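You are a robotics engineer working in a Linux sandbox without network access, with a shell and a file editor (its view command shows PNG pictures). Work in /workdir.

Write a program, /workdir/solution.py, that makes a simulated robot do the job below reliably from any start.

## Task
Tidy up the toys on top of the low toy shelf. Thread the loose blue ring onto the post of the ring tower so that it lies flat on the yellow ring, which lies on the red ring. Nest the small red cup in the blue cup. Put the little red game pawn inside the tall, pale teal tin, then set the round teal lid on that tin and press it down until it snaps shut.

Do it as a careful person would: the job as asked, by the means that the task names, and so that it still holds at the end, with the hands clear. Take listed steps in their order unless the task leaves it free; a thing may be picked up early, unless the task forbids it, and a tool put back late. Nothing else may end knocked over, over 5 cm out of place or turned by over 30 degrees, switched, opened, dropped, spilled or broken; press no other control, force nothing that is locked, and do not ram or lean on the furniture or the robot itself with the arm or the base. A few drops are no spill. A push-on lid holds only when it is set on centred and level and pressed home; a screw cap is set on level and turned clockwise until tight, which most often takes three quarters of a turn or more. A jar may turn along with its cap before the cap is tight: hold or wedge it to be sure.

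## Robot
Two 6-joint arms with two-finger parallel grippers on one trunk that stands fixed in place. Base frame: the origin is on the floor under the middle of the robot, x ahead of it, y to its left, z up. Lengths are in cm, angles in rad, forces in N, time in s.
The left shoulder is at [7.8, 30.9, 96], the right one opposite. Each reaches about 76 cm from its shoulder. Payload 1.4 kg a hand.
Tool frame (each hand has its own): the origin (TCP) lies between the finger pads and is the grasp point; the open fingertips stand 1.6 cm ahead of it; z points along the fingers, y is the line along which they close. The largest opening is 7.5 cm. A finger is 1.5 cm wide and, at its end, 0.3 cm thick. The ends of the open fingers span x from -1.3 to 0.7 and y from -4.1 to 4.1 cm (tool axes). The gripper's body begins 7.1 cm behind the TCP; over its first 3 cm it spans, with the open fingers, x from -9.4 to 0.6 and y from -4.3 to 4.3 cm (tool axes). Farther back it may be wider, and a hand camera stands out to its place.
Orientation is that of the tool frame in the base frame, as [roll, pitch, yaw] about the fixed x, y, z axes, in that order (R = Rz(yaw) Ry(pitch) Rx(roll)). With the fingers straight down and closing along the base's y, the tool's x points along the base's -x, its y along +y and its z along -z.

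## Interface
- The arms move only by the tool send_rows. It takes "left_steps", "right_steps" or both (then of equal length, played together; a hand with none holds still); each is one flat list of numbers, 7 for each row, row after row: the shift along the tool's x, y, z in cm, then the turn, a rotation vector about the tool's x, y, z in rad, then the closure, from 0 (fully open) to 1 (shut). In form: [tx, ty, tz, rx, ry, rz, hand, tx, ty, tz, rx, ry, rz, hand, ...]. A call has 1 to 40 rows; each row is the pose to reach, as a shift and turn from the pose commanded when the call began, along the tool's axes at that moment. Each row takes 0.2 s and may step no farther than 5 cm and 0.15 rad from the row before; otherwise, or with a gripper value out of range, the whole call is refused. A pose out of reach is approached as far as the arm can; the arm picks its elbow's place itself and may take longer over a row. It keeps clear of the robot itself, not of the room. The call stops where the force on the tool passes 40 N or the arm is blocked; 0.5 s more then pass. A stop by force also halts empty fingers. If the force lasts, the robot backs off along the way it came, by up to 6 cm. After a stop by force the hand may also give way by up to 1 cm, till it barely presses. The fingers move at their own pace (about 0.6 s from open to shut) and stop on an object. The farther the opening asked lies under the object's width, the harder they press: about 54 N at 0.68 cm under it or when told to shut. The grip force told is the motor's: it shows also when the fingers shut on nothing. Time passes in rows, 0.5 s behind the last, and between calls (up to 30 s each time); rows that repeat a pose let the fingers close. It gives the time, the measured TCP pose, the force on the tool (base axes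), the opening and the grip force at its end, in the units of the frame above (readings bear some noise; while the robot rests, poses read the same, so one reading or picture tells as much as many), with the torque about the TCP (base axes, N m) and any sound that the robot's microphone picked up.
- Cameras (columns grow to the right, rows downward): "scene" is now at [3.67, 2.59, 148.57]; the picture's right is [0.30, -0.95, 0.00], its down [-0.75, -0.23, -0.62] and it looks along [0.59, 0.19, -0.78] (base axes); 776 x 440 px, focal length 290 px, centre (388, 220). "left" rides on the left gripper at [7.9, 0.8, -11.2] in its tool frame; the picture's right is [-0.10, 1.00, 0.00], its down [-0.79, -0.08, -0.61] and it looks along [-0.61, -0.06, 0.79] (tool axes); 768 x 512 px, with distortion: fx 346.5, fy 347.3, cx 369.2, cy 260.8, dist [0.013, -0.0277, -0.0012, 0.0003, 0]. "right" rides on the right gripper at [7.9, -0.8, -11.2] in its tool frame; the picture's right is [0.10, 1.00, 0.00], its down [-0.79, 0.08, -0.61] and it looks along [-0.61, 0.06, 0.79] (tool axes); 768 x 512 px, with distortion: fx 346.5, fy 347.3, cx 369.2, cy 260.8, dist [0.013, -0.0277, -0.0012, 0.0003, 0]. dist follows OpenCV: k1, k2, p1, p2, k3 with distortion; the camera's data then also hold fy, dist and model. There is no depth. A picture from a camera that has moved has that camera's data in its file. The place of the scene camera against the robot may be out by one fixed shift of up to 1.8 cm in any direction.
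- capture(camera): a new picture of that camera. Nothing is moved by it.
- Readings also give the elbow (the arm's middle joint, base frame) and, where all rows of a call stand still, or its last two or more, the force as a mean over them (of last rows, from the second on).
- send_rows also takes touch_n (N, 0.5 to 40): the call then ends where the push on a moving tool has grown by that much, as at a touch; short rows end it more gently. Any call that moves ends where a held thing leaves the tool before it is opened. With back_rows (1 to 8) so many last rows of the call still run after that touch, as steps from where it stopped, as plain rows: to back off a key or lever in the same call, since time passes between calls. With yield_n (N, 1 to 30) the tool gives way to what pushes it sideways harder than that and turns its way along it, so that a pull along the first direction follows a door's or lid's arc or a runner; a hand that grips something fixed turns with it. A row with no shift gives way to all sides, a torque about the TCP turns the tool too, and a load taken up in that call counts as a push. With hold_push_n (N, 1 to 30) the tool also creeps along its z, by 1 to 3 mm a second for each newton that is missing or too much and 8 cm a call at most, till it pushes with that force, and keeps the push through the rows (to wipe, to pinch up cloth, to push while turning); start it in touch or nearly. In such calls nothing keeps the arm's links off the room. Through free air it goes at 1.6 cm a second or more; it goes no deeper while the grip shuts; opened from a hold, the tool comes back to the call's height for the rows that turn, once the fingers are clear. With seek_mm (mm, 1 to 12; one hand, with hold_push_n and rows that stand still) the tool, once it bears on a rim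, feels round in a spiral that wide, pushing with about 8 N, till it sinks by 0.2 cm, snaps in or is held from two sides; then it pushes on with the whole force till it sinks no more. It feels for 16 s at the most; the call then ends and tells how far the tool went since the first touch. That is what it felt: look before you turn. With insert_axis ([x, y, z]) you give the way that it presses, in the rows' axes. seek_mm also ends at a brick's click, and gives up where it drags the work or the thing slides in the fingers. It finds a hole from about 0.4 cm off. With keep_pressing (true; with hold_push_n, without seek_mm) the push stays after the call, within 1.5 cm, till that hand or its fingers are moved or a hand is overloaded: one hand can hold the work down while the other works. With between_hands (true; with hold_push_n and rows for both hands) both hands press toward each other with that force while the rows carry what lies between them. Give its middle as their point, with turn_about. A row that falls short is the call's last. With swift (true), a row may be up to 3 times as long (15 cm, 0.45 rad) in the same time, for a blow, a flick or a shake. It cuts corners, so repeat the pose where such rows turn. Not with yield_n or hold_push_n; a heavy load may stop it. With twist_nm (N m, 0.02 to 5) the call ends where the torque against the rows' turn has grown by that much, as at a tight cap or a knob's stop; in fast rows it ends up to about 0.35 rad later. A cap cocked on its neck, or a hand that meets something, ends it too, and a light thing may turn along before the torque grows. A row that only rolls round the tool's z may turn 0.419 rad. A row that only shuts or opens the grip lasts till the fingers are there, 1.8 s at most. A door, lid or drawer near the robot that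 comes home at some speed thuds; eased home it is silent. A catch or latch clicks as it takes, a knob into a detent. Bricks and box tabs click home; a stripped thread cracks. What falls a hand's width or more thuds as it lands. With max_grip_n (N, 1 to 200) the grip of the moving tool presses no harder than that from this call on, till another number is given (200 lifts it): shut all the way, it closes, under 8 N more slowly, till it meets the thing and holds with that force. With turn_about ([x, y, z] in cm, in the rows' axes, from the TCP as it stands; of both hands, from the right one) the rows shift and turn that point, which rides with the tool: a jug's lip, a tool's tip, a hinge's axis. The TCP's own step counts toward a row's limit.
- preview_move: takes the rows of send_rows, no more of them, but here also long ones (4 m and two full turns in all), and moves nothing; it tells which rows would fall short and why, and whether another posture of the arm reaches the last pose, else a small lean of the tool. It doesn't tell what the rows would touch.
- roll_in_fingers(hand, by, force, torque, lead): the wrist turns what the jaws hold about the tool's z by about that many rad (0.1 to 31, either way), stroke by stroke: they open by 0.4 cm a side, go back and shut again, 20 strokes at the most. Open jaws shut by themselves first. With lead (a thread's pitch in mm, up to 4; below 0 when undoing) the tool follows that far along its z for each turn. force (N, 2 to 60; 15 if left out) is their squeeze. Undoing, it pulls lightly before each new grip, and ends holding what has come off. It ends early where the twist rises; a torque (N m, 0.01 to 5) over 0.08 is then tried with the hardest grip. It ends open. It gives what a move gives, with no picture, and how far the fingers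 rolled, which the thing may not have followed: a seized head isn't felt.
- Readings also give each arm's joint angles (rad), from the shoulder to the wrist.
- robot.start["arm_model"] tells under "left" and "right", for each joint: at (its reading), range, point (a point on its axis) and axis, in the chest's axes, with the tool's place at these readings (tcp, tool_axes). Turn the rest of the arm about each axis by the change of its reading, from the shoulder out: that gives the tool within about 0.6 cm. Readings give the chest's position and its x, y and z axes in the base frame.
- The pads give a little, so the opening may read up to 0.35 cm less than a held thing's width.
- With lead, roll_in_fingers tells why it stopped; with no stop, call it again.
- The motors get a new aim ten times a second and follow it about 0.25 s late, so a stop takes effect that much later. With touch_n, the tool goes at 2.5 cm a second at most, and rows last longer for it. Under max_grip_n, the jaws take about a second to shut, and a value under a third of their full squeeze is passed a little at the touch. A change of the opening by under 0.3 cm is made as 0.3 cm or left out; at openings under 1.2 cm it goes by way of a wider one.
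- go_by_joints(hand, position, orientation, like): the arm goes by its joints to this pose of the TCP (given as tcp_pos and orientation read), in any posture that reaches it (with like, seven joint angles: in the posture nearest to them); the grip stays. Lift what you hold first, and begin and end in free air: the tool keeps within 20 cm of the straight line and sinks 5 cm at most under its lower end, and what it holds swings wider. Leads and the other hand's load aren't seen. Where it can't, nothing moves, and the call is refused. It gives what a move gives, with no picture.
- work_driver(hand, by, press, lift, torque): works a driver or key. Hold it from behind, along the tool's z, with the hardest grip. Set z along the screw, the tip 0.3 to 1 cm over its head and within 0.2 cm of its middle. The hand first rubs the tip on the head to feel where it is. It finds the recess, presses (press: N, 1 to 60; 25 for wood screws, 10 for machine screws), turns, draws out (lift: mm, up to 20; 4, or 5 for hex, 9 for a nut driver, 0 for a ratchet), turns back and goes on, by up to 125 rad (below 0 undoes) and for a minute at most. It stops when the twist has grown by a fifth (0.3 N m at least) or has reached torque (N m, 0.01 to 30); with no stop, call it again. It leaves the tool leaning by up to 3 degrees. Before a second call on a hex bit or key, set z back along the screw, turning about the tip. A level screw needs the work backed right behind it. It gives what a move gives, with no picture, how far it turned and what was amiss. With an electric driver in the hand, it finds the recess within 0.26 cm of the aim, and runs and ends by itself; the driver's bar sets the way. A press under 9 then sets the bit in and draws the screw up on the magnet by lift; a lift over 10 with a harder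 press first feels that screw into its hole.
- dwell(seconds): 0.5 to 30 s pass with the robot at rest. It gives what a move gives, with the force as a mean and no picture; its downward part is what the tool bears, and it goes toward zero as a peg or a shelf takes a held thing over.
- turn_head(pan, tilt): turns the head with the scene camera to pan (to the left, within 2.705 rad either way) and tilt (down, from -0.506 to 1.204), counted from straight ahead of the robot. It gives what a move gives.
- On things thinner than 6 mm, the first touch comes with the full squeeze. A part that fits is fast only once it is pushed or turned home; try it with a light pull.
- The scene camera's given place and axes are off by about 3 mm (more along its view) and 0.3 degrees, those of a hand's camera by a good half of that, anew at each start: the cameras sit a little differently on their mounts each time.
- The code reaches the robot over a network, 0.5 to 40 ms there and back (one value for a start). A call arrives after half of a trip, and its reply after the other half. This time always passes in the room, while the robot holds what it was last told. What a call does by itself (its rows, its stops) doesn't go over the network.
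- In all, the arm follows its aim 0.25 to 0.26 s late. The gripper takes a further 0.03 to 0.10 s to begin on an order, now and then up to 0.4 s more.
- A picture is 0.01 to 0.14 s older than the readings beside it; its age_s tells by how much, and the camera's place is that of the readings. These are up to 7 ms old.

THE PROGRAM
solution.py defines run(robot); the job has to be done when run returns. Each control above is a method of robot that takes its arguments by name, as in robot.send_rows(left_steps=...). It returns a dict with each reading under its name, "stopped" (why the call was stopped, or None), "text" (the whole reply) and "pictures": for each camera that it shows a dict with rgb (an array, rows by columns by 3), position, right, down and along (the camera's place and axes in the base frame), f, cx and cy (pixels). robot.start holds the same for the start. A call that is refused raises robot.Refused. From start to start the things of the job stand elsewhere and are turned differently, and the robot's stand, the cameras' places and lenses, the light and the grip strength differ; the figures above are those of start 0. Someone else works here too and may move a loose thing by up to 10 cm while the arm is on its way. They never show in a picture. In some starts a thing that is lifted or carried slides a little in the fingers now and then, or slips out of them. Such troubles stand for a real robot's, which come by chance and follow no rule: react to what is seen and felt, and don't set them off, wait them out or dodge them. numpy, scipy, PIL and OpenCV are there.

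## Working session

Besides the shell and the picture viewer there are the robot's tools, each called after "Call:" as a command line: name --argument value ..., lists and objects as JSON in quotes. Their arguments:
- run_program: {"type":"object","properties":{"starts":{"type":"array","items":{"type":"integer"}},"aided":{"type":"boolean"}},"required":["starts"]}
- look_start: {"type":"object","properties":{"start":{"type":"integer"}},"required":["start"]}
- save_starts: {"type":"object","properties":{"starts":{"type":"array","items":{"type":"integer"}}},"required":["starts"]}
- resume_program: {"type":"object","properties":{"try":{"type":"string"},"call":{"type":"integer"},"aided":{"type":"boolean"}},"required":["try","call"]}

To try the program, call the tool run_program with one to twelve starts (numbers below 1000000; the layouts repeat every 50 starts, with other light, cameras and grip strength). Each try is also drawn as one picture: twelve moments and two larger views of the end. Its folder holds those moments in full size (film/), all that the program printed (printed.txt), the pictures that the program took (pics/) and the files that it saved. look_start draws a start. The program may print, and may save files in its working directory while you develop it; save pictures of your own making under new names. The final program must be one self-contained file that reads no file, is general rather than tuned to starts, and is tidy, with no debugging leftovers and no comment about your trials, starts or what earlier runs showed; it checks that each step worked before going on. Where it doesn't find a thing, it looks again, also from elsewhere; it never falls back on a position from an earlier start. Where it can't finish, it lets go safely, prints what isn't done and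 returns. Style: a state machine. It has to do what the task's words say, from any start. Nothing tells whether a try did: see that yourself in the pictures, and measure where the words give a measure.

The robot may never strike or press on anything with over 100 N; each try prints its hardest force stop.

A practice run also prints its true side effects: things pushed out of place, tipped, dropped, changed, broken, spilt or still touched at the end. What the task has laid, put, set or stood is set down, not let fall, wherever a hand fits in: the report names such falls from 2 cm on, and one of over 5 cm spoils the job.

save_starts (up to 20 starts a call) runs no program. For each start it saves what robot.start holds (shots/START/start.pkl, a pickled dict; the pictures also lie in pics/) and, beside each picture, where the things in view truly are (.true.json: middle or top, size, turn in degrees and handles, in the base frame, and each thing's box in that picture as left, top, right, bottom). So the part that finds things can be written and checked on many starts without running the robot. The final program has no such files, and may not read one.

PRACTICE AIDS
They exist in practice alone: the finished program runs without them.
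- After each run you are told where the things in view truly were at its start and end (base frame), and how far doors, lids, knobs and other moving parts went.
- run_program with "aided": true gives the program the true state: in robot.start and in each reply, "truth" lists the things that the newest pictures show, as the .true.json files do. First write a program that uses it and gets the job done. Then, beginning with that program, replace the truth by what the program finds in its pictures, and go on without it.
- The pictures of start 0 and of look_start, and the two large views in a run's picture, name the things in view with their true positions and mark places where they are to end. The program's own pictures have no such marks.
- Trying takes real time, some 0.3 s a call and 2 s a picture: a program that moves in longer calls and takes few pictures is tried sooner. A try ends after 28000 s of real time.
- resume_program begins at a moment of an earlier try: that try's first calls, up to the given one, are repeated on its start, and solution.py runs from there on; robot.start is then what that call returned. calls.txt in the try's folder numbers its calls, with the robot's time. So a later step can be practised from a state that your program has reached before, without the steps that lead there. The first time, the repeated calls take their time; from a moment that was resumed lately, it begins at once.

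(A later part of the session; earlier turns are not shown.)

```bash
cd /workdir && wc -l src/*.py && cat src/h_tidier.py
```

```text
   78 src/a_base.py
  107 src/b_shapes.py
   52 src/b_tasks.py
  253 src/c_vision.py
  162 src/d_shelf.py
  114 src/e_hand_shape.py
  208 src/f_hand.py
  240 src/g_plan.py
  506 src/h_tidier.py
 1720 total


# ----------------------------------------------------------------------------- the state machine

HEAD_POSES = [(0.0, 1.0), (0.3, 0.85), (-0.3, 1.15)]
SEARCH_SIDES = (0, 18, -18, 36, -36)
HELD_FAST = spread(0.04, 0.04, 0.006, 0.006)
SLID = spread(0.4, 0.4, 0.08, 0.08)
LID_SHIFTS = (0, 0, 0.15, -0.15, 0, 0.3, -0.3)
MOST_RETAKES = 6
MOST_SETBACKS = 9


class State(Enum):
    SURVEY = auto()
    CHOOSE = auto()
    SEARCH = auto()
    INSPECT = auto()
    PLAN = auto()
    REACH = auto()
    GRASP = auto()
    CARRY = auto()
    LOWER = auto()
    SEAT = auto()
    PRESS = auto()
    LIFT_OFF = auto()
    RELEASE = auto()
    CHECK = auto()
    RECOVER = auto()
    SET_DOWN = auto()
    GIVE_UP = auto()
    DONE = auto()


class Tidier:
    """Each state is a method that returns the next state, or raises a Setback."""

    def __init__(self, robot):
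        self.robot = robot
        self.hands = [Hand(robot, side) for side in ("left", "right")]
        self.hand = self.hands[0]
        self.shelf = self.view = None
        self.job = self.plan_made = self.stance = self.grip = self.slipped_at = None
        self.pushes, self.is_in_line, self.lid_is_shut = 0, False, False
        self.done, self.missed, self.setbacks = set(), set(), Counter()

    def run(self):
        state = State.SURVEY
        while state is not State.DONE:
            try:
                state = getattr(self, state.name.lower())()
            except (Setback, self.robot.Refused, np.linalg.LinAlgError) as setback:
                print(f"{state.name}: {setback}")
                self.setbacks[self.job] += 1
                state = State.RECOVER if self.setbacks[self.job] < 2 * MOST_SETBACKS else State.GIVE_UP
        for job in JOBS:
            print(f"{'Done' if job in self.done else 'NOT done'}: {job.wording}")

    # ---- seeing

    def look(self, *needed, wary=False):
        """Takes a picture with the working hand and updates its pose, its grip and the things.

        Tells which things have been moved. A needed one has to show; if wary, so has any in view.
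        """
        hand, shelf, before = self.hand, self.shelf, dict(self.shelf.things)
        view = self.view = hand.view()
        shelf.balance(view, hand.side)
        leans = [0] if hand.has_looked else [0, -0.07, 0.07]
        fit, things, camera = max((self.fit_hand_view(view, [a, b, 0]) for a in leans for b in leans),
                                  key=lambda outcome: outcome[0].confirmed)
        lost = []
        if doubted := self.doubted(fit.matches):
            view.pose = camera if fit.confirmed > 60 else hand.pose @ hand.mount
            shelf.search(view, doubted, sure=0.8)
            lost = [name for name in doubted if name not in shelf.things and fit.matches[name].share < 0.2]
            shelf.things = before | shelf.things
            fit, things, camera = self.fit_hand_view(view, change_to(view.pose, hand.pose @ hand.mount)[3:])
        seen = {name for name, match in fit.matches.items() if match.is_fair}
        shelf.things.update({thing.name: thing for thing in things if thing.name in seen})
        if seen:
            hand.learn(camera @ inverse(hand.mount), fit.doubt)
        view.pose = hand.pose @ hand.mount
        if self.grip is not None and (self.fit_grip(view) or self.job is PAWN):
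            seen.add(self.job.thing)
        for name in [*needed, *(name for name in lost if wary and name not in self.missed)]:
            if name not in seen:
                self.missed.add(name)
                if self.job and name == self.job.thing:
                    shelf.things.pop(name, None)
                raise Setback(f"the {name} does not show where it should be")
        return [name for name, thing in before.items() if length(shelf.things[name].middle - thing.middle) > 2
                or length(shelf.things[name].axis - thing.axis) > 0.4]

    def doubted(self, matches):
        """The things that don't fit a hand's view as they should. The job's own has to fit well."""
        least = dict.fromkeys(matches, 0.35)
        if self.job is not None:
            least[self.job.thing] = 0.7
            if self.shelf.is_at_target(self.job):
                least[self.job.target] = 0
        return [name for name, match in matches.items() if match.expected > 20 and match.share < least[name]]

    def fit_hand_view(self, view, lean):
        """Fits copies of the things to a hand's view, starting with the tool turned by lean."""
        hand = self.hand
        tool = nudged(hand.pose, np.r_[0, 0, 0, lean])
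        view.pose = tool @ hand.mount
        things = self.shelf.copies()
        standing = STANDING if hand.has_looked else ON_SHELF / 4
        doubts = {thing.name: LOOSE if thing.is_loose else standing for thing in things}
        held = None
        if self.grip is not None:
            held = Thing(self.job.thing, tool @ self.grip)
            things.append(held)
        reaches = (24, 16, 10, 6, 4, 3, 3) if hand.has_looked else (40, 30, 20, 12, 8, 5, 3, 3)
        return fit_view(view, things, doubts, reaches, hand.pose_doubt(), tool[:3, 3], held), things, view.pose

    def fit_grip(self, view):
        """Refines how the thing sits in the fingers, or finds it anew where it has slid."""
        name, others = self.job.thing, self.shelf.things.values()
        kept, slid = (Thing(name, self.hand.pose @ self.grip) for _ in range(2))
        fit_view(view, [slid, *others], {name: SLID}, (24, 16, 10, 6, 4))
        outcomes = []
        for held, trust in ((kept, 1.0), (slid, 0.85)):
            held.parts = [replace(part, look=part.look and "plain") for part in held.parts]
            match = fit_view(view, [held, *others], {name: HELD_FAST}, (4, 3, 3)).matches[name]
            outcomes.append((trust * match.confirmed, match, held))
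        _, match, held = max(outcomes, key=lambda outcome: outcome[0])
        if match.is_fair:
            self.grip = inverse(self.hand.pose) @ held.pose
        return match.is_fair

    def sees_into_tin(self):
        """Whether a new picture has the tin's dark opening where it belongs."""
        tin, lid = self.shelf.things["tin"], Thing("lid", self.hand.pose @ self.grip)
        _, _, offsets = measure(self.hand.view(), replace(tin, parts=tin.parts[:1]), [lid], 12)
        return np.isfinite(offsets).sum() > 0.4 * len(offsets)

    def look_from_head(self, pan, tilt):
        """Takes a scene picture and searches it for the toys that are not where they were."""
        self.robot.turn_head(pan=pan, tilt=tilt)
        view = View(self.robot.capture(camera="scene")["pictures"]["scene"])
        self.shelf = shelf = self.shelf or Shelf(view)
        shelf.balance(view, "scene")
        if "plant" not in shelf.things:
            shelf.find_plant(view)
        things = shelf.copies()
        fit = fit_view(view, things, {thing.name: STANDING for thing in things}, (8, 5, 3, 3),
                       spread(1.5, 1.5, 0.007, 0.007), view.pose[:3, 3])
        kept = {thing.name for thing in things if fit.matches[thing.name].share > 0.5 and not thing.is_loose
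                and length(thing.place - shelf.things[thing.name].place) < 1}
        shelf.search(view, [name for name in self.toys_out() if name not in kept], sure=0.5)

    def toys_out(self):
        """The toys that are neither put away nor in the hand."""
        away = [job.thing for job in JOBS if job in self.done or (job is self.job and self.grip is not None)]
        return [name for name in TOYS if name not in away]

    def missing(self):
        return [name for name in self.toys_out() if name not in self.shelf.things]

    def is_met(self):
        """Whether the job's thing is where it belongs, by all that has been seen and heard."""
        job, shelf = self.job, self.shelf
        if not shelf.is_at_target(job):
            return False
        if job in (PAWN, LID):
            return job is PAWN or self.lid_is_shut
        thing = shelf.things[job.thing]
        miss = thing.place - shelf.seated(job).place
        return length(miss[:2]) < 0.8 and miss[2] < 0.7 and thing.tilt < 0.15

    # ---- moving

    @property
    def planner(self):
        return Planner(self.shelf, self.hand)

    @property
    def load(self):
        """Points of the held thing in the tool frame."""
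        return None if self.grip is None else Thing(self.job.thing, self.grip).points

    def use(self, hand):
        if hand is not self.hand:
            self.park()
            self.hand = hand

    def travel(self, joints, watching=True):
        """Goes there over the toys. False where it halts because one of them has been moved."""
        for stop in self.planner.route(joints, self.load):
            self.hand.swing_to(stop, pace=2.5 if self.grip is None else 1.6)
            if self.grip is not None:
                self.check_grip()
            if watching and self.look(wary=True):
                return False
        return True

    def park(self):
        parked = PARKED * [self.hand.inward, 1, 1, 1, 1, 1]
        if np.abs(self.hand.joints - parked).max() > 0.1:
            self.travel(parked, watching=False)

    def go_and_see(self, thing):
        """Looks at the thing from above with the hand that is best placed, or that holds a toy."""
        hands = self.hands if self.grip is None else [self.hand]
        stance, hand = max(((Planner(self.shelf, hand).view_stance(thing), hand) for hand in hands),
                           key=lambda pair: pair[0].merit + (pair[1] is self.hand))
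        if stance.pose is not None:
            self.use(hand)
            self.travel(hand.joints_for(stance.pose), watching=False)
        self.look()

    def is_over_target(self, pose):
        target = self.shelf.things.get(self.job.target)
        return target is not None and length((pose[:3, 3] - target.place)[:2]) < target.radius + 1

    def rise(self):
        """Lifts the hand a little. Over the target it goes straight up till it is above the rim."""
        hand = self.hand
        lowest = carry(hand.pose, finger_points(0) if self.grip is None else self.load)[:, 2].min()
        if self.is_over_target(hand.pose):
            hand.slide_to(shifted(hand.pose, UP * max(SHELF_TOP + self.job.rim + RUN_UP - lowest, 0)))
        elif lowest < TRAVEL_HEIGHT - 3:
            hand.slide_to(backed(shifted(hand.pose, UP), 3))

    def pick_pose(self):
        return grasp_pose(self.shelf, self.job, self.plan_made.tilt, self.plan_made.heading)

    def place_pose(self, height):
        """The tool's pose that has the held thing's foot so high above the target's foot."""
        hold = self.stance.hold if self.job is PAWN else self.grip
        return tool_for(hold, self.shelf.things[self.job.target].place + UP * height, self.stance.heading)

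    def line_up(self, goal, way, aside, up, *needed):
        """Approaches the goal till a picture shows the hand no farther aside and up or down from it.

        False where a thing has been moved.
        """
        for attempt in range(5):
            self.hand.approach(goal(), way)
            if self.look(*needed):
                return False
            miss = change_to(goal(), self.hand.pose)
            if length(miss[:2]) < aside * (1 + 0.35 * attempt) and abs(miss[2]) < up + 0.06 * attempt:
                return True
        raise Setback(f"the hand does not come into line with the {needed[-1]}")

    def holds(self):
        return -0.7 < self.hand.reading("gripper_width") - self.job.width < 0.4

    def check_grip(self):
        if not self.holds():
            raise Setback(f"the fingers do not hold the {self.job.thing} "
                          f"(opening {self.hand.reading('gripper_width')} cm)")

    def has_snapped(self):
        self.lid_is_shut |= self.job is LID and "snap" in self.hand.sounds
        return self.job is LID and self.lid_is_shut

    # ---- the states

    def survey(self):
        """With the arms out of the way, finds the toys."""
        if self.shelf is None:
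            for hand in self.hands:
                hand.reset_aim()
                hand.swing_to(np.r_[hand.joints[0], PARKED[1:]])
                hand.swing_to(PARKED * [hand.inward, 1, 1, 1, 1, 1])
        else:
            self.park()
        for head_pose in HEAD_POSES:
            self.look_from_head(*head_pose)
            if not self.missing():
                break
        for hand in self.hands:
            if not hand.has_looked:
                self.use(hand)
                self.travel(OVERLOOKING * [hand.inward, 1, 1, 1, 1, 1], watching=False)
                self.look()
                self.park()
        return State.CHOOSE

    def choose(self):
        """Takes up the next job that is still to do."""
        left = [job for job in JOBS if job not in self.done and self.setbacks[job] < MOST_SETBACKS
                and (job is not LID or PAWN in self.done)]
        if not left:
            self.park()
            return State.DONE
        if self.job is not left[0]:
            self.job, self.slipped_at = left[0], None
        if {self.job.thing, self.job.target} & set(self.missing()):
            return State.SEARCH
        is_upset = self.shelf.things[self.job.thing].has_fallen or self.shelf.is_at_target(self.job)
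        return State.INSPECT if is_upset else State.PLAN

    def search(self):
        """Looks for what the job lacks with the hands' cameras, from above each part of the shelf.

        A pawn that has slipped out right over the tin and lies nowhere else is in the tin.
        """
        job, shelf = self.job, self.shelf
        for side in SEARCH_SIDES:
            self.go_and_see(Thing("pawn", frame([shelf.back - 11, side, SHELF_TOP])))
            shelf.search(self.view, self.missing(), sure=0.8)
            if job.thing in shelf.things and job.target in shelf.things:
                return State.CHOOSE
        if job is PAWN and self.slipped_at is not None and self.is_over_target(self.slipped_at):
            shelf.things[job.thing] = shelf.seated(job)
            return State.CHECK
        self.setbacks[job] += 2
        raise Setback(f"not to be found: {', '.join(self.missing())}")

    def inspect(self):
        """Takes a close look at a thing that seems to have fallen over or to be on its target.

        A ring or cup that has fallen into its place is taken again, to be set down there by hand.
        """
        job = self.job
        self.go_and_see(self.shelf.things[job.thing])
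        has_fallen_in = (job in (RING, CUP) and self.slipped_at is not None and self.setbacks[job] < MOST_RETAKES
                         and self.slipped_at[2, 3] > SHELF_TOP + job.seat + 2)
        return State.CHECK if self.is_met() and not has_fallen_in else State.PLAN

    def plan(self):
        self.plan_made = plan_job(self.shelf, self.hands, self.job)
        self.use(self.plan_made.hand)
        return State.REACH

    def reach(self):
        """Brings the open fingers round the thing, looking at it on the way."""
        hand, name, way = self.hand, self.job.thing, way_back(self.pick_pose())
        hand.set_fingers(self.job.opening)
        arrived = (self.travel(hand.joints_for(backed(self.pick_pose(), STAND_OFF)))
                   and self.line_up(lambda: backed(self.pick_pose(), RUN_UP), way, 0.6, 0.8, name)
                   and self.line_up(self.pick_pose, way, 0.25, 0.3, name))
        if not arrived:
            self.setbacks[self.job] += 0.5
        return State.GRASP if arrived else State.CHOOSE

    def grasp(self):
        """Shuts the fingers on the thing and lifts it."""
        hand, job = self.hand, self.job
        hand.set_fingers(0, job.force)
        self.check_grip()
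        self.grip = inverse(hand.pose) @ self.shelf.things.pop(job.thing).pose
        self.grip[1, 3] = 0
        hand.sounds, self.pushes, self.lid_is_shut = "", 0, False
        self.rise()
        self.check_grip()
        self.look(job.thing)
        return State.CARRY

    def carry(self):
        """Takes the thing to above its target."""
        self.stance = self.planner.place_stance(self.job, self.grip)
        if self.stance.pose is None or self.stance.merit < -6:
            self.setbacks[self.job] += 1
            return State.SET_DOWN
        above = self.place_pose(self.job.rim + HOVER + RUN_UP)
        if not self.travel(self.hand.joints_for(above)):
            return self.carry_anew()
        return State.SEAT if self.job is LID else State.LOWER

    def carry_anew(self):
        self.setbacks[self.job] += 0.5
        return State.CARRY if self.setbacks[self.job] < MOST_SETBACKS else State.SET_DOWN

    def lower(self):
        """Lines the thing up over the target's rim, and lowers it as far as the fingers can go."""
        hand, job = self.hand, self.job
        if not self.line_up(lambda: self.place_pose(job.rim + HOVER), UP, job.tolerance, 0.7, job.thing, job.target):
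            return self.carry_anew()
        for height in np.linspace(job.rim, self.stance.height, int((job.rim - self.stance.height) / 2.5) + 2)[1:]:
            hand.slide_to(self.place_pose(height), pace=0.5)
            if change_to(hand.pose, self.place_pose(height))[2] > 1.3:
                raise Setback(f"the {job.thing} does not go down")
        self.check_grip()
        if job.target in self.look(job.target):
            raise Setback(f"the {job.target} has been moved")
        return State.RELEASE

    def seat(self):
        """Sets the lid on the middle of the rim, or a little beside it where it has not gone home there."""
        hand, job = self.hand, self.job
        for _ in range(3):
            if hand.leeway(self.place_pose(job.rim + RUN_UP)) < 0.02:
                return self.carry_anew()
            hand.slide_to(self.place_pose(job.rim + RUN_UP))
            if self.look(job.thing, job.target):
                return self.carry_anew()
            if length(change_to(self.place_pose(job.rim + RUN_UP), hand.pose) * [1, 1, 0, 20, 20, 0]) < 0.6:
                break
        shift = LID_SHIFTS[int(self.pushes)]
        goal = shifted(self.place_pose(job.rim - 0.2), turn(self.stance.heading * UP) @ [shift, 0, 0])
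        hand.approach(goal, UP)
        hand.trim[2] = 0
        self.is_in_line = length(change_to(goal, hand.pose)[:2]) < job.tolerance
        self.check_grip()
        return State.PRESS

    def press(self):
        """Pushes harder and harder till the lid has snapped, then eases off. One set askew is spared."""
        self.pushes += 1 if self.is_in_line else 0.5
        for force in (6, 11, 15, 19, 24) if self.is_in_line else (6, 11, 15):
            if force < 15 or not self.has_snapped():
                with suppress(Setback):
                    self.hand.push_down(force)
                self.check_grip()
        self.hand.push_down(2)
        return State.RELEASE if self.has_snapped() else State.LIFT_OFF

    def lift_off(self):
        """Lifts a lid that has not snapped. If the tin comes along, it is shut after all."""
        hand, start = self.hand, self.hand.pose
        hand.slide_to(self.place_pose(self.job.rim + RUN_UP), pace=0.5)
        self.check_grip()
        if self.has_snapped() or not self.sees_into_tin():
            self.lid_is_shut = True
            hand.slide_to(start, pace=0.4)
            return State.PRESS
        if self.pushes >= len(LID_SHIFTS):
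            raise Setback("the lid does not snap shut")
        return State.SEAT

    def release(self):
        """Opens the fingers and draws them away."""
        hand, job = self.hand, self.job
        clear = self.place_pose(job.rim + HOVER) if job is PAWN else shifted(hand.pose, 2.5 * UP)
        hand.set_fingers(job.release_opening)
        self.grip, self.slipped_at, self.shelf.things[job.thing] = None, None, self.shelf.seated(job)
        hand.slide_to(clear)
        hand.slide_to(backed(hand.pose, 4))
        if job is PAWN:
            self.look(job.target)
            self.shelf.search(self.view, [job.thing], sure=0.8)
        else:
            self.look(job.thing)
        return State.CHECK

    def check(self):
        """Ticks the job off if the thing is where it belongs."""
        if not self.is_met():
            raise Setback(f"the {self.job.thing} does not sit right on the {self.job.target}")
        self.shelf.join(self.job)
        self.done.add(self.job)
        return State.SURVEY

    def recover(self):
        """Gets the hand free after a setback, and takes stock of what it holds."""
        hand, job = self.hand, self.job
        if job is None:
            return State.SURVEY
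        hand.take(self.robot.dwell(seconds=1.0))
        if self.grip is not None and not self.holds():
            self.grip, self.slipped_at = None, hand.pose @ self.grip
        if self.grip is None:
            if hand.opening == 0:
                hand.set_fingers(job.release_opening)
            self.rise()
            return State.SURVEY
        if self.has_snapped():
            return State.RELEASE
        self.rise()
        if self.setbacks[job] % 3 >= 2 or self.setbacks[job] >= MOST_SETBACKS or self.pushes >= len(LID_SHIFTS):
            return State.SET_DOWN
        self.go_and_see(self.shelf.things[job.target])
        return State.CARRY

    def set_down(self):
        """Sets the held thing on the shelf, to be taken anew. A fallen cup tips upright there."""
        hand, job = self.hand, self.job
        stance = self.planner.rest_stance(job, self.grip)
        if stance.pose is None:
            return State.GIVE_UP
        self.travel(hand.joints_for(backed(stance.pose, STAND_OFF)), watching=False)
        if self.look():
            raise Setback("a toy has been moved")
        lowest = carry(stance.pose, self.load)[:, 2].min()
        hand.approach(shifted(stance.pose, UP * (SHELF_TOP - lowest)), way_back(stance.pose))
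        foot = (hand.pose @ self.grip)[:2, 3]
        hand.set_fingers(job.opening)
        self.grip, self.shelf.things[job.thing] = None, Thing(job.thing, frame([*foot, SHELF_TOP]))
        hand.slide_to(backed(hand.pose, STAND_OFF))
        return State.SURVEY

    def give_up(self):
        """Lowers what the hand holds till it rests on something, lets go and draws the hand away."""
        hand = self.hand
        with suppress(Setback, self.robot.Refused):
            if self.grip is not None:
                way_down = SHELF_TOP - carry(hand.pose, self.load)[:, 2].min()
                hand.send([shifted(hand.aim, way_down * UP)], touch_n=10)
        with suppress(Setback, self.robot.Refused):
            self.grip = None
            hand.set_fingers(FULL_OPENING)
            hand.slide_to(backed(hand.pose, STAND_OFF))
            if self.shelf is not None:
                self.park()
        return State.DONE


def run(robot):
    Tidier(robot).run()
```

```bash
cd /workdir && cat src/a_base.py src/b_shapes.py src/b_tasks.py
```

```text
"""Tidies the toy shelf: ring on the tower, cup in cup, pawn in the tin, lid on the tin.

Lengths are in cm, angles in rad, poses are 4 x 4 matrices in the base frame.
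"""
from collections import Counter
from contextlib import suppress
from dataclasses import dataclass, field, replace
from enum import Enum, auto
from functools import cache

import cv2
import numpy as np
from scipy.linalg import block_diag
from scipy.spatial.transform import Rotation

UP = np.array([0.0, 0.0, 1.0])
SHELF_TOP = 70.0


# ----------------------------------------------------------------------------- geometry

def turn(vector):
    return cv2.Rodrigues(np.asarray(vector, float))[0]


def turn_vector(matrix):
    return Rotation.from_matrix(matrix).as_rotvec()


def frame(place, axes=None):
    pose = np.eye(4)
    pose[:3, 3] = place
    if axes is not None:
        pose[:3, :3] = axes
    return pose


def inverse(pose):
    axes = pose[:3, :3].T
    return frame(-axes @ pose[:3, 3], axes)


def carry(pose, points):
    return np.asarray(points) @ pose[:3, :3].T + pose[:3, 3]


def shifted(pose, shift):
    return frame(pose[:3, 3] + shift, pose[:3, :3])


def nudged(pose, change):
    """The pose shifted by change[:3] and turned about its origin by change[3:]."""
    return frame(pose[:3, 3] + change[:3], turn(change[3:]) @ pose[:3, :3])


def change_to(goal, pose):
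    """The change that nudges the pose to the goal."""
    return np.r_[goal[:3, 3] - pose[:3, 3], turn_vector(goal[:3, :3] @ pose[:3, :3].T)]


def length(vector):
    return float(np.linalg.norm(vector))


def turn_onto(start, end):
    """The least turn that takes one unit vector onto another."""
    axis = np.cross(start, end)
    return turn(axis * np.arctan2(length(axis), start @ end) / (length(axis) + 1e-12))


def spread(aside, up, lean, about):
    """The covariance of a pose that is in doubt by these amounts."""
    return np.diag(np.array([aside, aside, up, lean, lean, about]) ** 2)


def box_corners(xs, ys, zs):
    return np.array([(x, y, z) for x in xs for y in ys for z in zs], float)


# ----------------------------------------------------------------------------- the toys

@dataclass
class Part:
    """A convex solid of revolution, given by (radius, height) pairs, or a flat opening."""
    look: str
    profile: list

    def __post_init__(self):
        self.radii, self.heights = np.array(self.profile, float).T
        self.is_opening = len(self.profile) == 1
        angles = np.linspace(0, 2 * np.pi, 48, endpoint=False)
        self.points = np.vstack([np.c_[r * np.cos(angles), r * np.sin(angles), np.full(48, z)]
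                                 for r, z in self.profile])


SHAPES = {
    "ring": [Part("blue", [(2.85, 0), (3.18, 0.32), (3.19, 1.42), (2.92, 1.76)]),
             Part("dark", [(1.27, 1.8)])],
    "tower": [Part("yellow", [(3.66, 3.5), (3.9, 3.78), (3.89, 4.83), (3.62, 5.18)]),
              Part("red", [(4.3, 1.68), (4.52, 1.9), (4.54, 3.06), (4.35, 3.38)]),
              Part("plain", [(0.9, 5.2), (0.9, 12.0)]),
              Part(None, [(5.5, 0), (5.5, 1.6)])],
    "red cup": [Part("red", [(2.02, 0), (2.37, 1.08), (2.54, 4.03)])],
    "blue cup": [Part("blue", [(2.35, 0), (2.8, 1.22), (2.94, 4.2)])],
    "pawn": [Part("red", [(1.25, 0), (1.27, 0.42), (0.42, 1.27)]),
             Part("red", [(0.45, 1.3), (0.36, 2.9)]),
             Part("red", [(0.42, 2.9), (0.7, 3.43), (0.28, 4.3)])],
    "tin": [Part("dark", [(4.9, 12.82)]),
            Part("teal", [(5.02, 0), (5.0, 12.8)])],
    "lid": [Part("teal", [(5.12, 0.05), (5.14, 1.05)]),
            Part("teal", [(1.02, 2.45), (1.25, 2.72), (1.22, 3.25)]),
            Part(None, [(0.6, 1.05), (0.6, 2.45)])],
    "plant": [Part(None, [(10.0, 0), (18.0, 12.0), (18.0, 32.0)])],
}
TOYS = ("tower", "tin", "lid", "blue cup", "ring", "red cup", "pawn")
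# The angles from the vertical at which a toy's axis comes to rest when it has fallen over.
FALLEN_TILTS = {"red cup": (1.51, np.pi), "pawn": (1.76,), "ring": (np.pi / 2,)}


@dataclass
class Thing:
    """A toy. Its frame lies in the middle of its foot, with z along its axis.

    A loose one need not rest squarely on the shelf.
    """
    name: str
    pose: np.ndarray
    parts: list = None
    is_loose: bool = False

    def __post_init__(self):
        self.parts = self.parts or SHAPES[self.name]

    @property
    def place(self):
        return self.pose[:3, 3]

    @property
    def axis(self):
        return self.pose[:3, 2]

    @property
    def tilt(self):
        return float(np.arccos(np.clip(self.axis[2], -1, 1)))

    @property
    def has_fallen(self):
        return self.tilt > 0.3

    @property
    def middle(self):
        return self.place + self.axis * self.height / 2

    @property
    def radius(self):
        return max(part.radii.max() for part in self.parts)

    @property
    def height(self):
        return max(part.heights.max() for part in self.parts)

    @property
    def points(self):
        return carry(self.pose, np.vstack([part.points[::4] for part in self.parts]))

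    def tipped(self, tilt, heading, spot):
        """A copy that leans by tilt toward the heading and rests with its middle over the spot."""
        copy = replace(self, pose=frame(0, turn(heading * UP) @ turn([0, tilt, 0])))
        copy.pose[:3, 3] = spot - np.r_[copy.middle[:2], copy.points[:, 2].min()]
        return copy

    def distance(self, points):
        """About how far the points lie outside the thing, taken as solid."""
        local = carry(inverse(self.pose), points)
        out, up = np.hypot(local[..., 0], local[..., 1]), local[..., 2]
        nearest = np.inf
        for part in self.parts:
            if not part.is_opening:
                aside = out - np.interp(up, part.heights, part.radii)
                beyond = np.maximum(part.heights[0] - up, up - part.heights[-1])
                gap = np.where((aside > 0) & (beyond > 0), np.hypot(aside, beyond),
                               np.maximum(aside, beyond))
                nearest = np.minimum(nearest, gap)
        return nearest



# ----------------------------------------------------------------------------- the jobs

FULL_OPENING = 7.5


@dataclass(frozen=True)
class Job:
    """The thing is gripped at grip_height, where it is so wide, bite cm behind the fingertips.

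    Its foot has to pass the target's rim and go down to the seat. A target's wall, given by its
    radius, may keep the fingers from taking it all the way.
    """
    wording: str
    thing: str
    target: str
    width: float
    grip_height: float
    bite: float
    force: float
    rim: float
    seat: float
    tolerance: float
    wall: float = 0.0
    best_tilt: float = 0.4

    @property
    def opening(self):
        return min(self.width + 2.4, FULL_OPENING)

    @property
    def release_opening(self):
        return min(self.width + 1.0, FULL_OPENING) if self.wall else self.opening

    @property
    def end_shape(self):
        """The target's parts, with those of the seated thing if that shows above the wall."""
        parts = [Part(part.look, [(radius, height + self.seat) for radius, height in part.profile])
                 for part in SHAPES[self.thing] if not part.is_opening]
        return SHAPES[self.target] + parts * bool(not self.wall or parts[-1].heights[-1] > self.rim)


RING = Job("thread the blue ring onto the post", "ring", "tower",
           width=6.4, grip_height=1.45, bite=0.9, force=25, rim=12.0, seat=5.2, tolerance=0.12)
CUP = Job("nest the red cup in the blue cup", "red cup", "blue cup",
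          width=5.1, grip_height=3.95, bite=0.9, force=15, rim=4.2, seat=0.9, tolerance=0.2, wall=2.85)
PAWN = Job("put the pawn in the tin", "pawn", "tin",
           width=1.4, grip_height=3.45, bite=0.6, force=20, rim=12.8, seat=0.4, tolerance=0.2, wall=4.92)
LID = Job("press the lid onto the tin", "lid", "tin",
          width=2.46, grip_height=3.0, bite=1.3, force=45, rim=12.8, seat=12.8, tolerance=0.13, best_tilt=0.55)
JOBS = (RING, CUP, PAWN, LID)
```

```bash
cd /workdir && cat src/c_vision.py src/d_shelf.py
```

```text
# ----------------------------------------------------------------------------- pictures

LEAST_CONTRAST = {"red": 0.2, "blue": 0.25, "yellow": 0.2, "teal": 0.045, "dark": 0.45, "plain": 0.16}


def likeness(look, colours):
    """How much the colours have of a look, largely regardless of the light's strength."""
    red, green, blue = colours[..., 0], colours[..., 1], colours[..., 2]
    if look == "red":
        return (red - green) / (red + green + 12)
    if look == "blue":
        return (blue - red) / (blue + red + 12)
    if look == "teal":
        return np.minimum((green - red) / (green + red + 20), 0.12)
    if look == "yellow":
        return (green - blue) / (green + blue + 40) - 2 * np.maximum(likeness("red", colours) - 0.17, 0)
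    return -np.log(red + green + blue + 30)


class View:
    """A picture with its camera. blind marks the pixels that the robot itself covers."""

    def __init__(self, picture):
        axes = np.column_stack([picture["right"], picture["down"], picture["along"]])
        self.pose = frame(picture["position"], Rotation.from_matrix(axes).as_matrix())
        self.focal = np.array([picture["f"], picture.get("fy", picture["f"])])
        self.centre = np.array([picture["cx"], picture["cy"]])
        self.distortion = np.array(picture.get("dist", np.zeros(5)), float)
        self.image = np.asarray(picture["rgb"], np.float32)[..., :3]
        self.blind = np.zeros(self.image.shape[:2], np.uint8)

    def project(self, points):
        local = carry(inverse(self.pose), points)
        x, y = (local[..., :2] / np.maximum(local[..., 2:], 0.5)).T
        k1, k2, p1, p2, k3 = self.distortion
        square = np.minimum(x * x + y * y, 2.2)
        gain = 1 + square * (k1 + square * (k2 + square * k3))
        bent = np.array([x * gain + 2 * p1 * x * y + p2 * (square + 2 * x * x),
                         y * gain + 2 * p2 * x * y + p1 * (square + 2 * y * y)])
        return bent.T * self.focal + self.centre

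    def depth(self, points):
        return (points - self.pose[:3, 3]) @ self.pose[:3, 2]

    def on_level(self, pixels, height):
        """Where the rays through the pixels meet the level plane of that height."""
        flat = (np.asarray(pixels, float).reshape(-1, 1, 2) - self.centre) / self.focal
        flat = cv2.undistortPoints(flat, np.eye(3), self.distortion).reshape(-1, 2)
        rays = np.c_[flat, np.ones(len(flat))] @ self.pose[:3, :3].T
        return self.pose[:3, 3] + rays * (height - self.pose[2, 3]) / rays[:, 2:]

    def colours(self, pixels):
        pixels = pixels.astype(np.float32)
        return cv2.remap(self.image, pixels[..., 0], pixels[..., 1], cv2.INTER_LINEAR,
                         borderMode=cv2.BORDER_REPLICATE)

    def shows(self, pixels):
        rows, columns = self.blind.shape
        x, y = np.round(pixels).astype(int).T
        inside = (x > 3) & (x < columns - 4) & (y > 3) & (y < rows - 4)
        return (inside & (self.blind[np.clip(y, 0, rows - 1), np.clip(x, 0, columns - 1)] == 0)).T

    def paint(self, mask, points, margin=0, value=1):
        """Fills the convex hull of the points in the mask."""
        points = points[self.depth(points) > 1]
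        if len(points) > 2:
            hull = cv2.convexHull(np.round(self.project(points) * 8).astype(np.int32))
            cv2.fillConvexPoly(mask, hull, value, shift=3)
            if margin:
                cv2.polylines(mask, [hull], True, value, 2 * margin, shift=3)


def hidden(eye, points, things):
    """Which of the points have one of the things between them and the eye."""
    covered = np.zeros(len(points), bool)
    reach = np.linalg.norm(points - eye, axis=1)
    rays = (points - eye) / reach[:, None]
    for thing in things:
        middle = thing.middle - eye
        along = rays @ middle
        chord = thing.radius ** 2 + thing.height ** 2 / 4 - (middle @ middle - along ** 2)
        half = np.sqrt(np.maximum(chord, 0))
        first, last = along - half, np.minimum(along + half, reach - 0.1)
        near = np.flatnonzero((chord > 0) & (last > first))
        if len(near):
            steps = np.linspace(first[near], last[near], 24).T
            covered[near] |= (thing.distance(eye + rays[near, None] * steps[..., None]) < -0.05).any(axis=1)
    return covered


def outline(view, thing, part):
    """Points along the part's outline in the picture, and the outward normals there."""
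    points = carry(thing.pose, part.points)
    eye = carry(inverse(thing.pose), view.pose[:3, 3])
    if view.depth(points).min() < 1 or (part.is_opening and eye[2] < part.heights[0] + 2):
        return np.zeros((0, 3)), np.zeros((0, 2))
    pixels = view.project(points)
    order = cv2.convexHull(pixels.astype(np.float32), returnPoints=False).ravel()
    order = np.r_[order, order[0]]
    sides = np.diff(pixels[order], axis=0)
    spans = np.linalg.norm(sides, axis=1) + 1e-9
    walked = np.r_[0, np.cumsum(spans)]
    stops = np.linspace(0, walked[-1], int(np.clip(walked[-1] / 4, 16, 100)), endpoint=False) + 0.01
    side = np.searchsorted(walked, stops) - 1
    share = ((stops - walked[side]) / spans[side])[:, None]
    normals = np.c_[sides[side, 1], -sides[side, 0]] / spans[side, None]
    return points[order[side]] * (1 - share) + points[order[side + 1]] * share, normals


def find_edges(view, look, pixels, normals, reach):
    """How far along each normal the edge of that look lies (px), nan where there is none."""
    offsets = np.arange(-reach - 4, reach + 5)
    lines = pixels[:, None] + normals[:, None] * offsets[:, None]
    across = normals[:, None, ::-1] * [1, -1]
    colours = sum(view.colours(lines + across * k) for k in (-1, 0, 1)) / 3
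    inner = (colours[:, 1:-7] + colours[:, 2:-6]) / 2
    outer = (colours[:, 6:-2] + colours[:, 7:-1]) / 2
    if look == "plain":
        contrast = np.linalg.norm(np.log((inner + 15) / (outer + 15)), axis=2)
    else:
        contrast = likeness(look, inner) - likeness(look, outer)
    sharpness = np.linalg.norm(colours[:, 5:-3] - colours[:, 3:-5], axis=2)
    sharpness /= np.linalg.norm(inner - outer, axis=2) + 5
    merit = contrast * np.minimum(sharpness, 1) * (1 - 0.4 * (offsets[4:-4] / reach) ** 2)
    best = np.argmax(np.where(view.shows(lines[:, 4:-4]), merit, -1), axis=1)
    each = np.arange(len(pixels))
    step = inner[each, best] - outer[each, best]
    window = colours[each[:, None], best[:, None] + np.arange(2, 7)] - outer[each, best][:, None]
    filled = np.einsum("nkc,nc->nk", window, step) / ((step ** 2).sum(axis=1)[:, None] + 1e-6)
    found = offsets[best + 4] + np.clip(filled, 0, 1).sum(axis=1) - 2.5
    least = LEAST_CONTRAST[look] * (1 if reach > 4 else 0.6)
    good = (contrast[each, best] > least) & (best > 0) & (best < 2 * reach)
    return np.where(good, found, np.nan)


def backdrop(view, part, things):
    """A mask of where other parts of the same colour show, against which the part has no edge."""
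    mask = np.zeros_like(view.blind)
    for thing in sorted(things, key=lambda thing: -view.depth(thing.place)):
        alike = [other for other in thing.parts if other is not part and other.look == part.look]
        for other in alike:
            view.paint(mask, carry(thing.pose, other.points))
        for other in thing.parts:
            if alike and other.is_opening:
                view.paint(mask, carry(thing.pose, other.points), value=0)
    return mask


def measure(view, thing, things, reach):
    """The thing's visible outline points, their normals, and the offsets to the edges found."""
    found = [(np.zeros((0, 3)), np.zeros((0, 2)), np.zeros(0))]
    for part in thing.parts:
        if part.look is None or (part.look == "plain" and reach > 5):
            continue
        points, normals = outline(view, thing, part)
        pixels = view.project(points)
        keep = view.shows(pixels)
        keep[keep] = ~hidden(view.pose[:3, 3], points[keep], things)
        if not part.is_opening and keep.any():
            x, y = np.round(pixels[keep] + 2 * normals[keep]).astype(int).T
            keep[keep] = backdrop(view, part, things)[y, x] == 0
        if keep.any():
            found.append((points[keep], normals[keep],
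                          find_edges(view, part.look, pixels[keep], normals[keep], reach)))
    return [np.concatenate(column) for column in zip(*found)]


@dataclass
class Match:
    """How many outline points of a thing should show, and how many lie on an edge."""
    expected: int = 0
    confirmed: float = 0.0

    @property
    def share(self):
        return self.confirmed / max(self.expected, 1)

    @property
    def weight(self):
        return 2 * self.confirmed - self.expected

    @property
    def is_fair(self):
        return self.confirmed > 10 and self.share > 0.35


@dataclass
class Fit:
    """The matches by name, the change of the camera's pose, and the doubt left about that."""
    matches: dict
    change: np.ndarray
    doubt: np.ndarray

    @property
    def confirmed(self):
        return sum(match.confirmed for match in self.matches.values())


def pixel_slopes(view, points, normals):
    """How fast each point's pixel moves along its normal as the point moves in space."""
    local = carry(inverse(view.pose), points)
    along = normals * view.focal / local[:, 2:]
    return np.c_[along, -(along * local[:, :2]).sum(axis=1) / local[:, 2]] @ view.pose[:3, :3].T


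def robust_step(rows, misses, prior, total, reach):
    """One least-squares step that passes over stray edges, and the information behind it."""
    step = np.zeros(len(prior))
    for scale in np.geomspace(reach, max(reach / 6, 0.7), 5):
        weights = 1 / (1 + ((misses - rows @ step) / scale) ** 2) ** 2 / max(scale, 1.2) ** 2
        information = (rows.T * weights) @ rows + prior
        step = np.linalg.solve(information, rows.T @ (weights * misses) - prior @ total)
    return step, information


def fit_view(view, things, doubts, reaches, camera_doubt=None, pivot=(0, 0, 0), held=None):
    """Moves the camera and the things till their outlines lie on the picture's edges.

    doubts gives for each thing to be fitted the covariance of its pose, and camera_doubt that
    of the camera, which turns about the pivot. The held thing rides with the camera.
    """
    fitted = [thing for thing in things if thing.name in doubts]
    camera_doubt = 1e-10 * np.eye(6) if camera_doubt is None else camera_doubt
    prior = np.linalg.inv(block_diag(camera_doubt, *[doubts[thing.name] for thing in fitted]))
    total, pivot, matches = np.zeros(len(prior)), frame(pivot), {}
    for reach in reaches:
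        rows, misses, owners, slack = [np.zeros((0, len(prior)))], [np.zeros(0)], [], []
        for k, thing in enumerate(fitted):
            points, normals, offsets = measure(view, thing, things, reach)
            matches[thing.name] = Match(len(points))
            seen = np.isfinite(offsets)
            points, slopes = points[seen], pixel_slopes(view, points[seen], normals[seen])
            row = np.zeros((len(points), len(prior)))
            row[:, 6 * k + 6:6 * k + 12] = np.c_[slopes, np.cross(points - thing.place, slopes)]
            if thing is not held:
                row[:, :6] = -np.c_[slopes, np.cross(points - pivot[:3, 3], slopes)]
            rows.append(row)
            misses.append(offsets[seen])
            owners += [thing.name] * len(points)
            slack.extend(np.hypot(0.8, 0.07 * np.linalg.norm(slopes, axis=1)))
        rows, misses = np.vstack(rows), np.concatenate(misses)
        step, information = robust_step(rows, misses, prior, total, reach)
        for name, miss in zip(owners, (misses - rows @ step) / slack):
            matches[name].confirmed += np.exp(-miss ** 2 / 2)
        total += step
        for k, thing in enumerate(fitted):
            thing.pose = nudged(thing.pose, step[6 * k + 6:6 * k + 12])
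        motion = nudged(pivot, step[:6]) @ inverse(pivot)
        view.pose, pivot = motion @ view.pose, frame(carry(motion, pivot[:3, 3]))
        if held is not None:
            held.pose = motion @ held.pose
    return Fit(matches, total[:6], np.linalg.inv(information)[:6, :6])


# ----------------------------------------------------------------------------- the shelf

SHELF_DEPTH = 31.0
WOOD = np.array([1.19, 1.0, 0.6])
ON_SHELF = spread(1.5, 0.01, 0.001, 0.4)
STANDING = spread(0.4, 0.02, 0.002, 0.1)
LOOSE = spread(0.5, 0.8, 0.1, 0.1)


def level_grid(xs, ys):
    return np.stack(np.broadcast_arrays(xs[:, None], ys[None], SHELF_TOP), axis=-1)


class Shelf:
    """The shelf's top, which reaches from front to the wall at back, and the things on it."""

    def __init__(self, view):
        xs = np.arange(45, 95, 0.5)
        colours = view.colours(view.project(level_grid(xs, np.arange(-25.0, 30.0))))
        greyness = np.median(likeness("blue", colours), axis=1)
        self.back = xs[1:-1][np.argmax(greyness[2:] - greyness[:-2])]
        self.front = self.back - SHELF_DEPTH
        self.things = {}
        self.shapes = dict(SHAPES)
        self.gains = {}

    def balance(self, view, camera):
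        """Takes the camera's colour cast out of the view, as judged by the shelf's wood."""
        if camera not in self.gains:
            grid = level_grid(np.arange(self.front + 5, self.back - 5), np.arange(-25.0, 30.0))
            pixels = view.project(grid.reshape(-1, 3))
            wood = np.median(view.colours(pixels[None])[0][view.shows(pixels)], axis=0)
            self.gains[camera] = np.clip(WOOD * wood[1] / wood, 0.7, 1.4).astype(np.float32)
        view.image = view.image * self.gains[camera]

    def find_plant(self, view):
        """Marks the room that the pot plant's leaves take."""
        red, green, blue = np.moveaxis(view.image, 2, 0)
        leaves = ((green > 1.08 * red) & (green > 1.5 * blue) & (green > 25)).astype(np.uint8)
        count, labels, stats, _ = cv2.connectedComponentsWithStats(cv2.dilate(leaves, np.ones((9, 9))))
        for label in sorted(range(1, count), key=lambda label: -stats[label, cv2.CC_STAT_AREA]):
            points = view.on_level(np.argwhere((labels == label) & (leaves > 0))[:, ::-1], SHELF_TOP + 22)
            x, y = np.median(points[:, 0]), np.percentile(points[:, 1], 1) + 16
            if len(points) > 400 and self.front < x < self.back:
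                self.things["plant"] = Thing("plant", frame([x, y, SHELF_TOP]))
                return

    def distance(self, points):
        """How far the points lie above the shelf or in front of it, at the least."""
        return np.maximum(points[..., 2] - SHELF_TOP, self.front - 1 - points[..., 0])

    def copies(self):
        return [replace(thing) for thing in self.things.values() if thing.name in TOYS]

    def seated(self, job):
        """The job's thing where it is meant to end."""
        return Thing(job.thing, frame(self.things[job.target].place + UP * job.seat), is_loose=True)

    def is_at_target(self, job):
        """Whether the job's thing lies on or in its target, however well."""
        thing, target = self.things.get(job.thing), self.things.get(job.target)
        if thing is None or target is None:
            return False
        return length((thing.middle - target.place)[:2]) < 0.7 * target.radius

    def join(self, job):
        """Makes a toy that has been put away a part of the one that bears it."""
        del self.things[job.thing]
        self.things[job.target].parts = self.shapes[job.target] = job.end_shape

    def likely_places(self, view, thing, count):
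        """The places where a patch of the thing's colour and size stands out most."""
        part = thing.parts[0]
        grid = level_grid(np.arange(self.front - 1, self.back, 0.7), np.arange(-50, 45, 0.7))
        places = grid.reshape(-1, 3)
        for other in self.things.values():
            if other.name != "plant":
                places = places[other.distance(places + 0.3 * UP) > 0.6 * part.radii.min()]
        low, high = (0, thing.height) if thing.name == "pawn" else part.heights[[0, -1]]
        middles = places + UP * (low + high) / 2
        rays = middles - view.pose[:3, 3]
        rays /= np.linalg.norm(rays, axis=1)[:, None]
        steep, flat = -rays[:, 2:], np.linalg.norm(rays[:, :2], axis=1)[:, None] + 1e-6
        right = np.cross(rays, UP) / flat
        up = np.cross(right, rays) * (part.radii.max() * steep + (high - low) / 2 * flat)
        angles = np.linspace(0, 2 * np.pi, 10, endpoint=False)[:, None]
        rim = right[:, None] * part.radii.max() * np.cos(angles) + up[:, None] * np.sin(angles)
        inner, outer = (view.project(middles[:, None] + size * rim) for size in (0.55, 1.4))
        contrast = likeness(part.look, view.colours(inner)) - likeness(part.look, view.colours(outer))
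        merit = (contrast * view.shows(inner)).mean(axis=1)
        found = []
        while len(found) < count and merit.max() > 0.3 * LEAST_CONTRAST[part.look]:
            found.append(places[np.argmax(merit)])
            merit[np.linalg.norm(places - found[-1], axis=1) < part.radii.max() + 1] = 0
        return found

    def upsets(self, name, standing):
        """The ways in which a toy that seems to stand at those places may lean or lie instead."""
        for thing in standing:
            yield replace(thing, is_loose=True)
            for tilt in FALLEN_TILTS.get(name, ()):
                for heading in np.linspace(0, 2 * np.pi, 8 if tilt < np.pi else 1, endpoint=False):
                    yield thing.tipped(tilt, heading, thing.place)
        if name == "ring":
            yield from self.propped(Thing(name, np.eye(4), is_loose=True))

    def propped(self, thing):
        """The ways in which a flat thing may lean against one of the others."""
        for other in self.copies():
            for heading in np.linspace(0, 2 * np.pi, 16, endpoint=False):
                away = turn(heading * UP)[:, 0]
                leaning = thing.tipped(1.0, heading, other.place + away * (other.radius + thing.radius))
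                leaning.pose[:3, 3] -= away * other.distance(leaning.points).min()
                yield leaning

    def tried(self, view, guesses, trust=1.0):
        """Those of the guessed things that can be fitted to the view, with weight and match."""
        for guess in guesses:
            thing = replace(guess)
            scale = view.focal[0] / max(view.depth(thing.place), 10)
            reaches = [max(3, round(scale * reach)) for reach in (1.6, 1.0, 0.6, 0.3, 0, 0)]
            doubts = {thing.name: LOOSE if thing.is_loose else ON_SHELF}
            match = fit_view(view, [thing, *self.things.values()], doubts, reaches).matches[thing.name]
            sunk = guess.points[:, 2].min() - thing.points[:, 2].min()
            if match.share > 0.5 and match.confirmed > 9 and sunk < 0.7 and self.has_room_for(thing):
                yield trust * match.weight, match, thing

    def candidates(self, view, name, known, sure, with_upsets):
        """Things of that name that fit the view. Upset ones count only where no other is sure."""
        standing = [Thing(name, frame(place), self.shapes[name])
                    for place in self.likely_places(view, Thing(name, np.eye(4), self.shapes[name]), 4)]
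        guesses = standing + [thing for thing in known if thing.name == name]
        for job in JOBS:
            if job.thing == name and job.target in self.things:
                guesses.append(self.seated(job))
            if job.target == name and job.thing not in self.things and job is not PAWN:
                guesses += [replace(thing, parts=job.end_shape) for thing in guesses]
        found = sorted(self.tried(view, guesses), key=lambda candidate: -candidate[0])
        if found and found[0][1].share > sure:
            return [candidate for candidate in found if candidate[1].share > sure]
        return found + list(self.tried(view, self.upsets(name, standing), trust=0.8)) if with_upsets else []

    def has_room_for(self, thing):
        """Whether the thing stays out of the others, but for the one that is meant to take it."""
        targets = [job.target for job in JOBS if job.thing == thing.name and thing.is_loose]
        return all(other.distance(thing.middle) > 0.5 * thing.radius
                   for other in self.things.values() if other.name not in targets)

    def search(self, view, names, sure):
        """Finds those things in the view, the surest first. What the view can't show stays as it was."""
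        known = [self.things.pop(name) for name in names if name in self.things]
        for with_upsets in (False, True):
            found = [candidate for name in names if name not in self.things
                     for candidate in self.candidates(view, name, known, sure, with_upsets)]
            for _, _, thing in sorted(found, key=lambda candidate: -candidate[0]):
                if thing.name not in self.things and self.has_room_for(thing):
                    self.things[thing.name] = replace(thing, parts=self.shapes[thing.name])
        for thing in known:
            if len(measure(view, thing, [thing, *self.things.values()], 3)[0]) < 12:
                self.things.setdefault(thing.name, thing)
```

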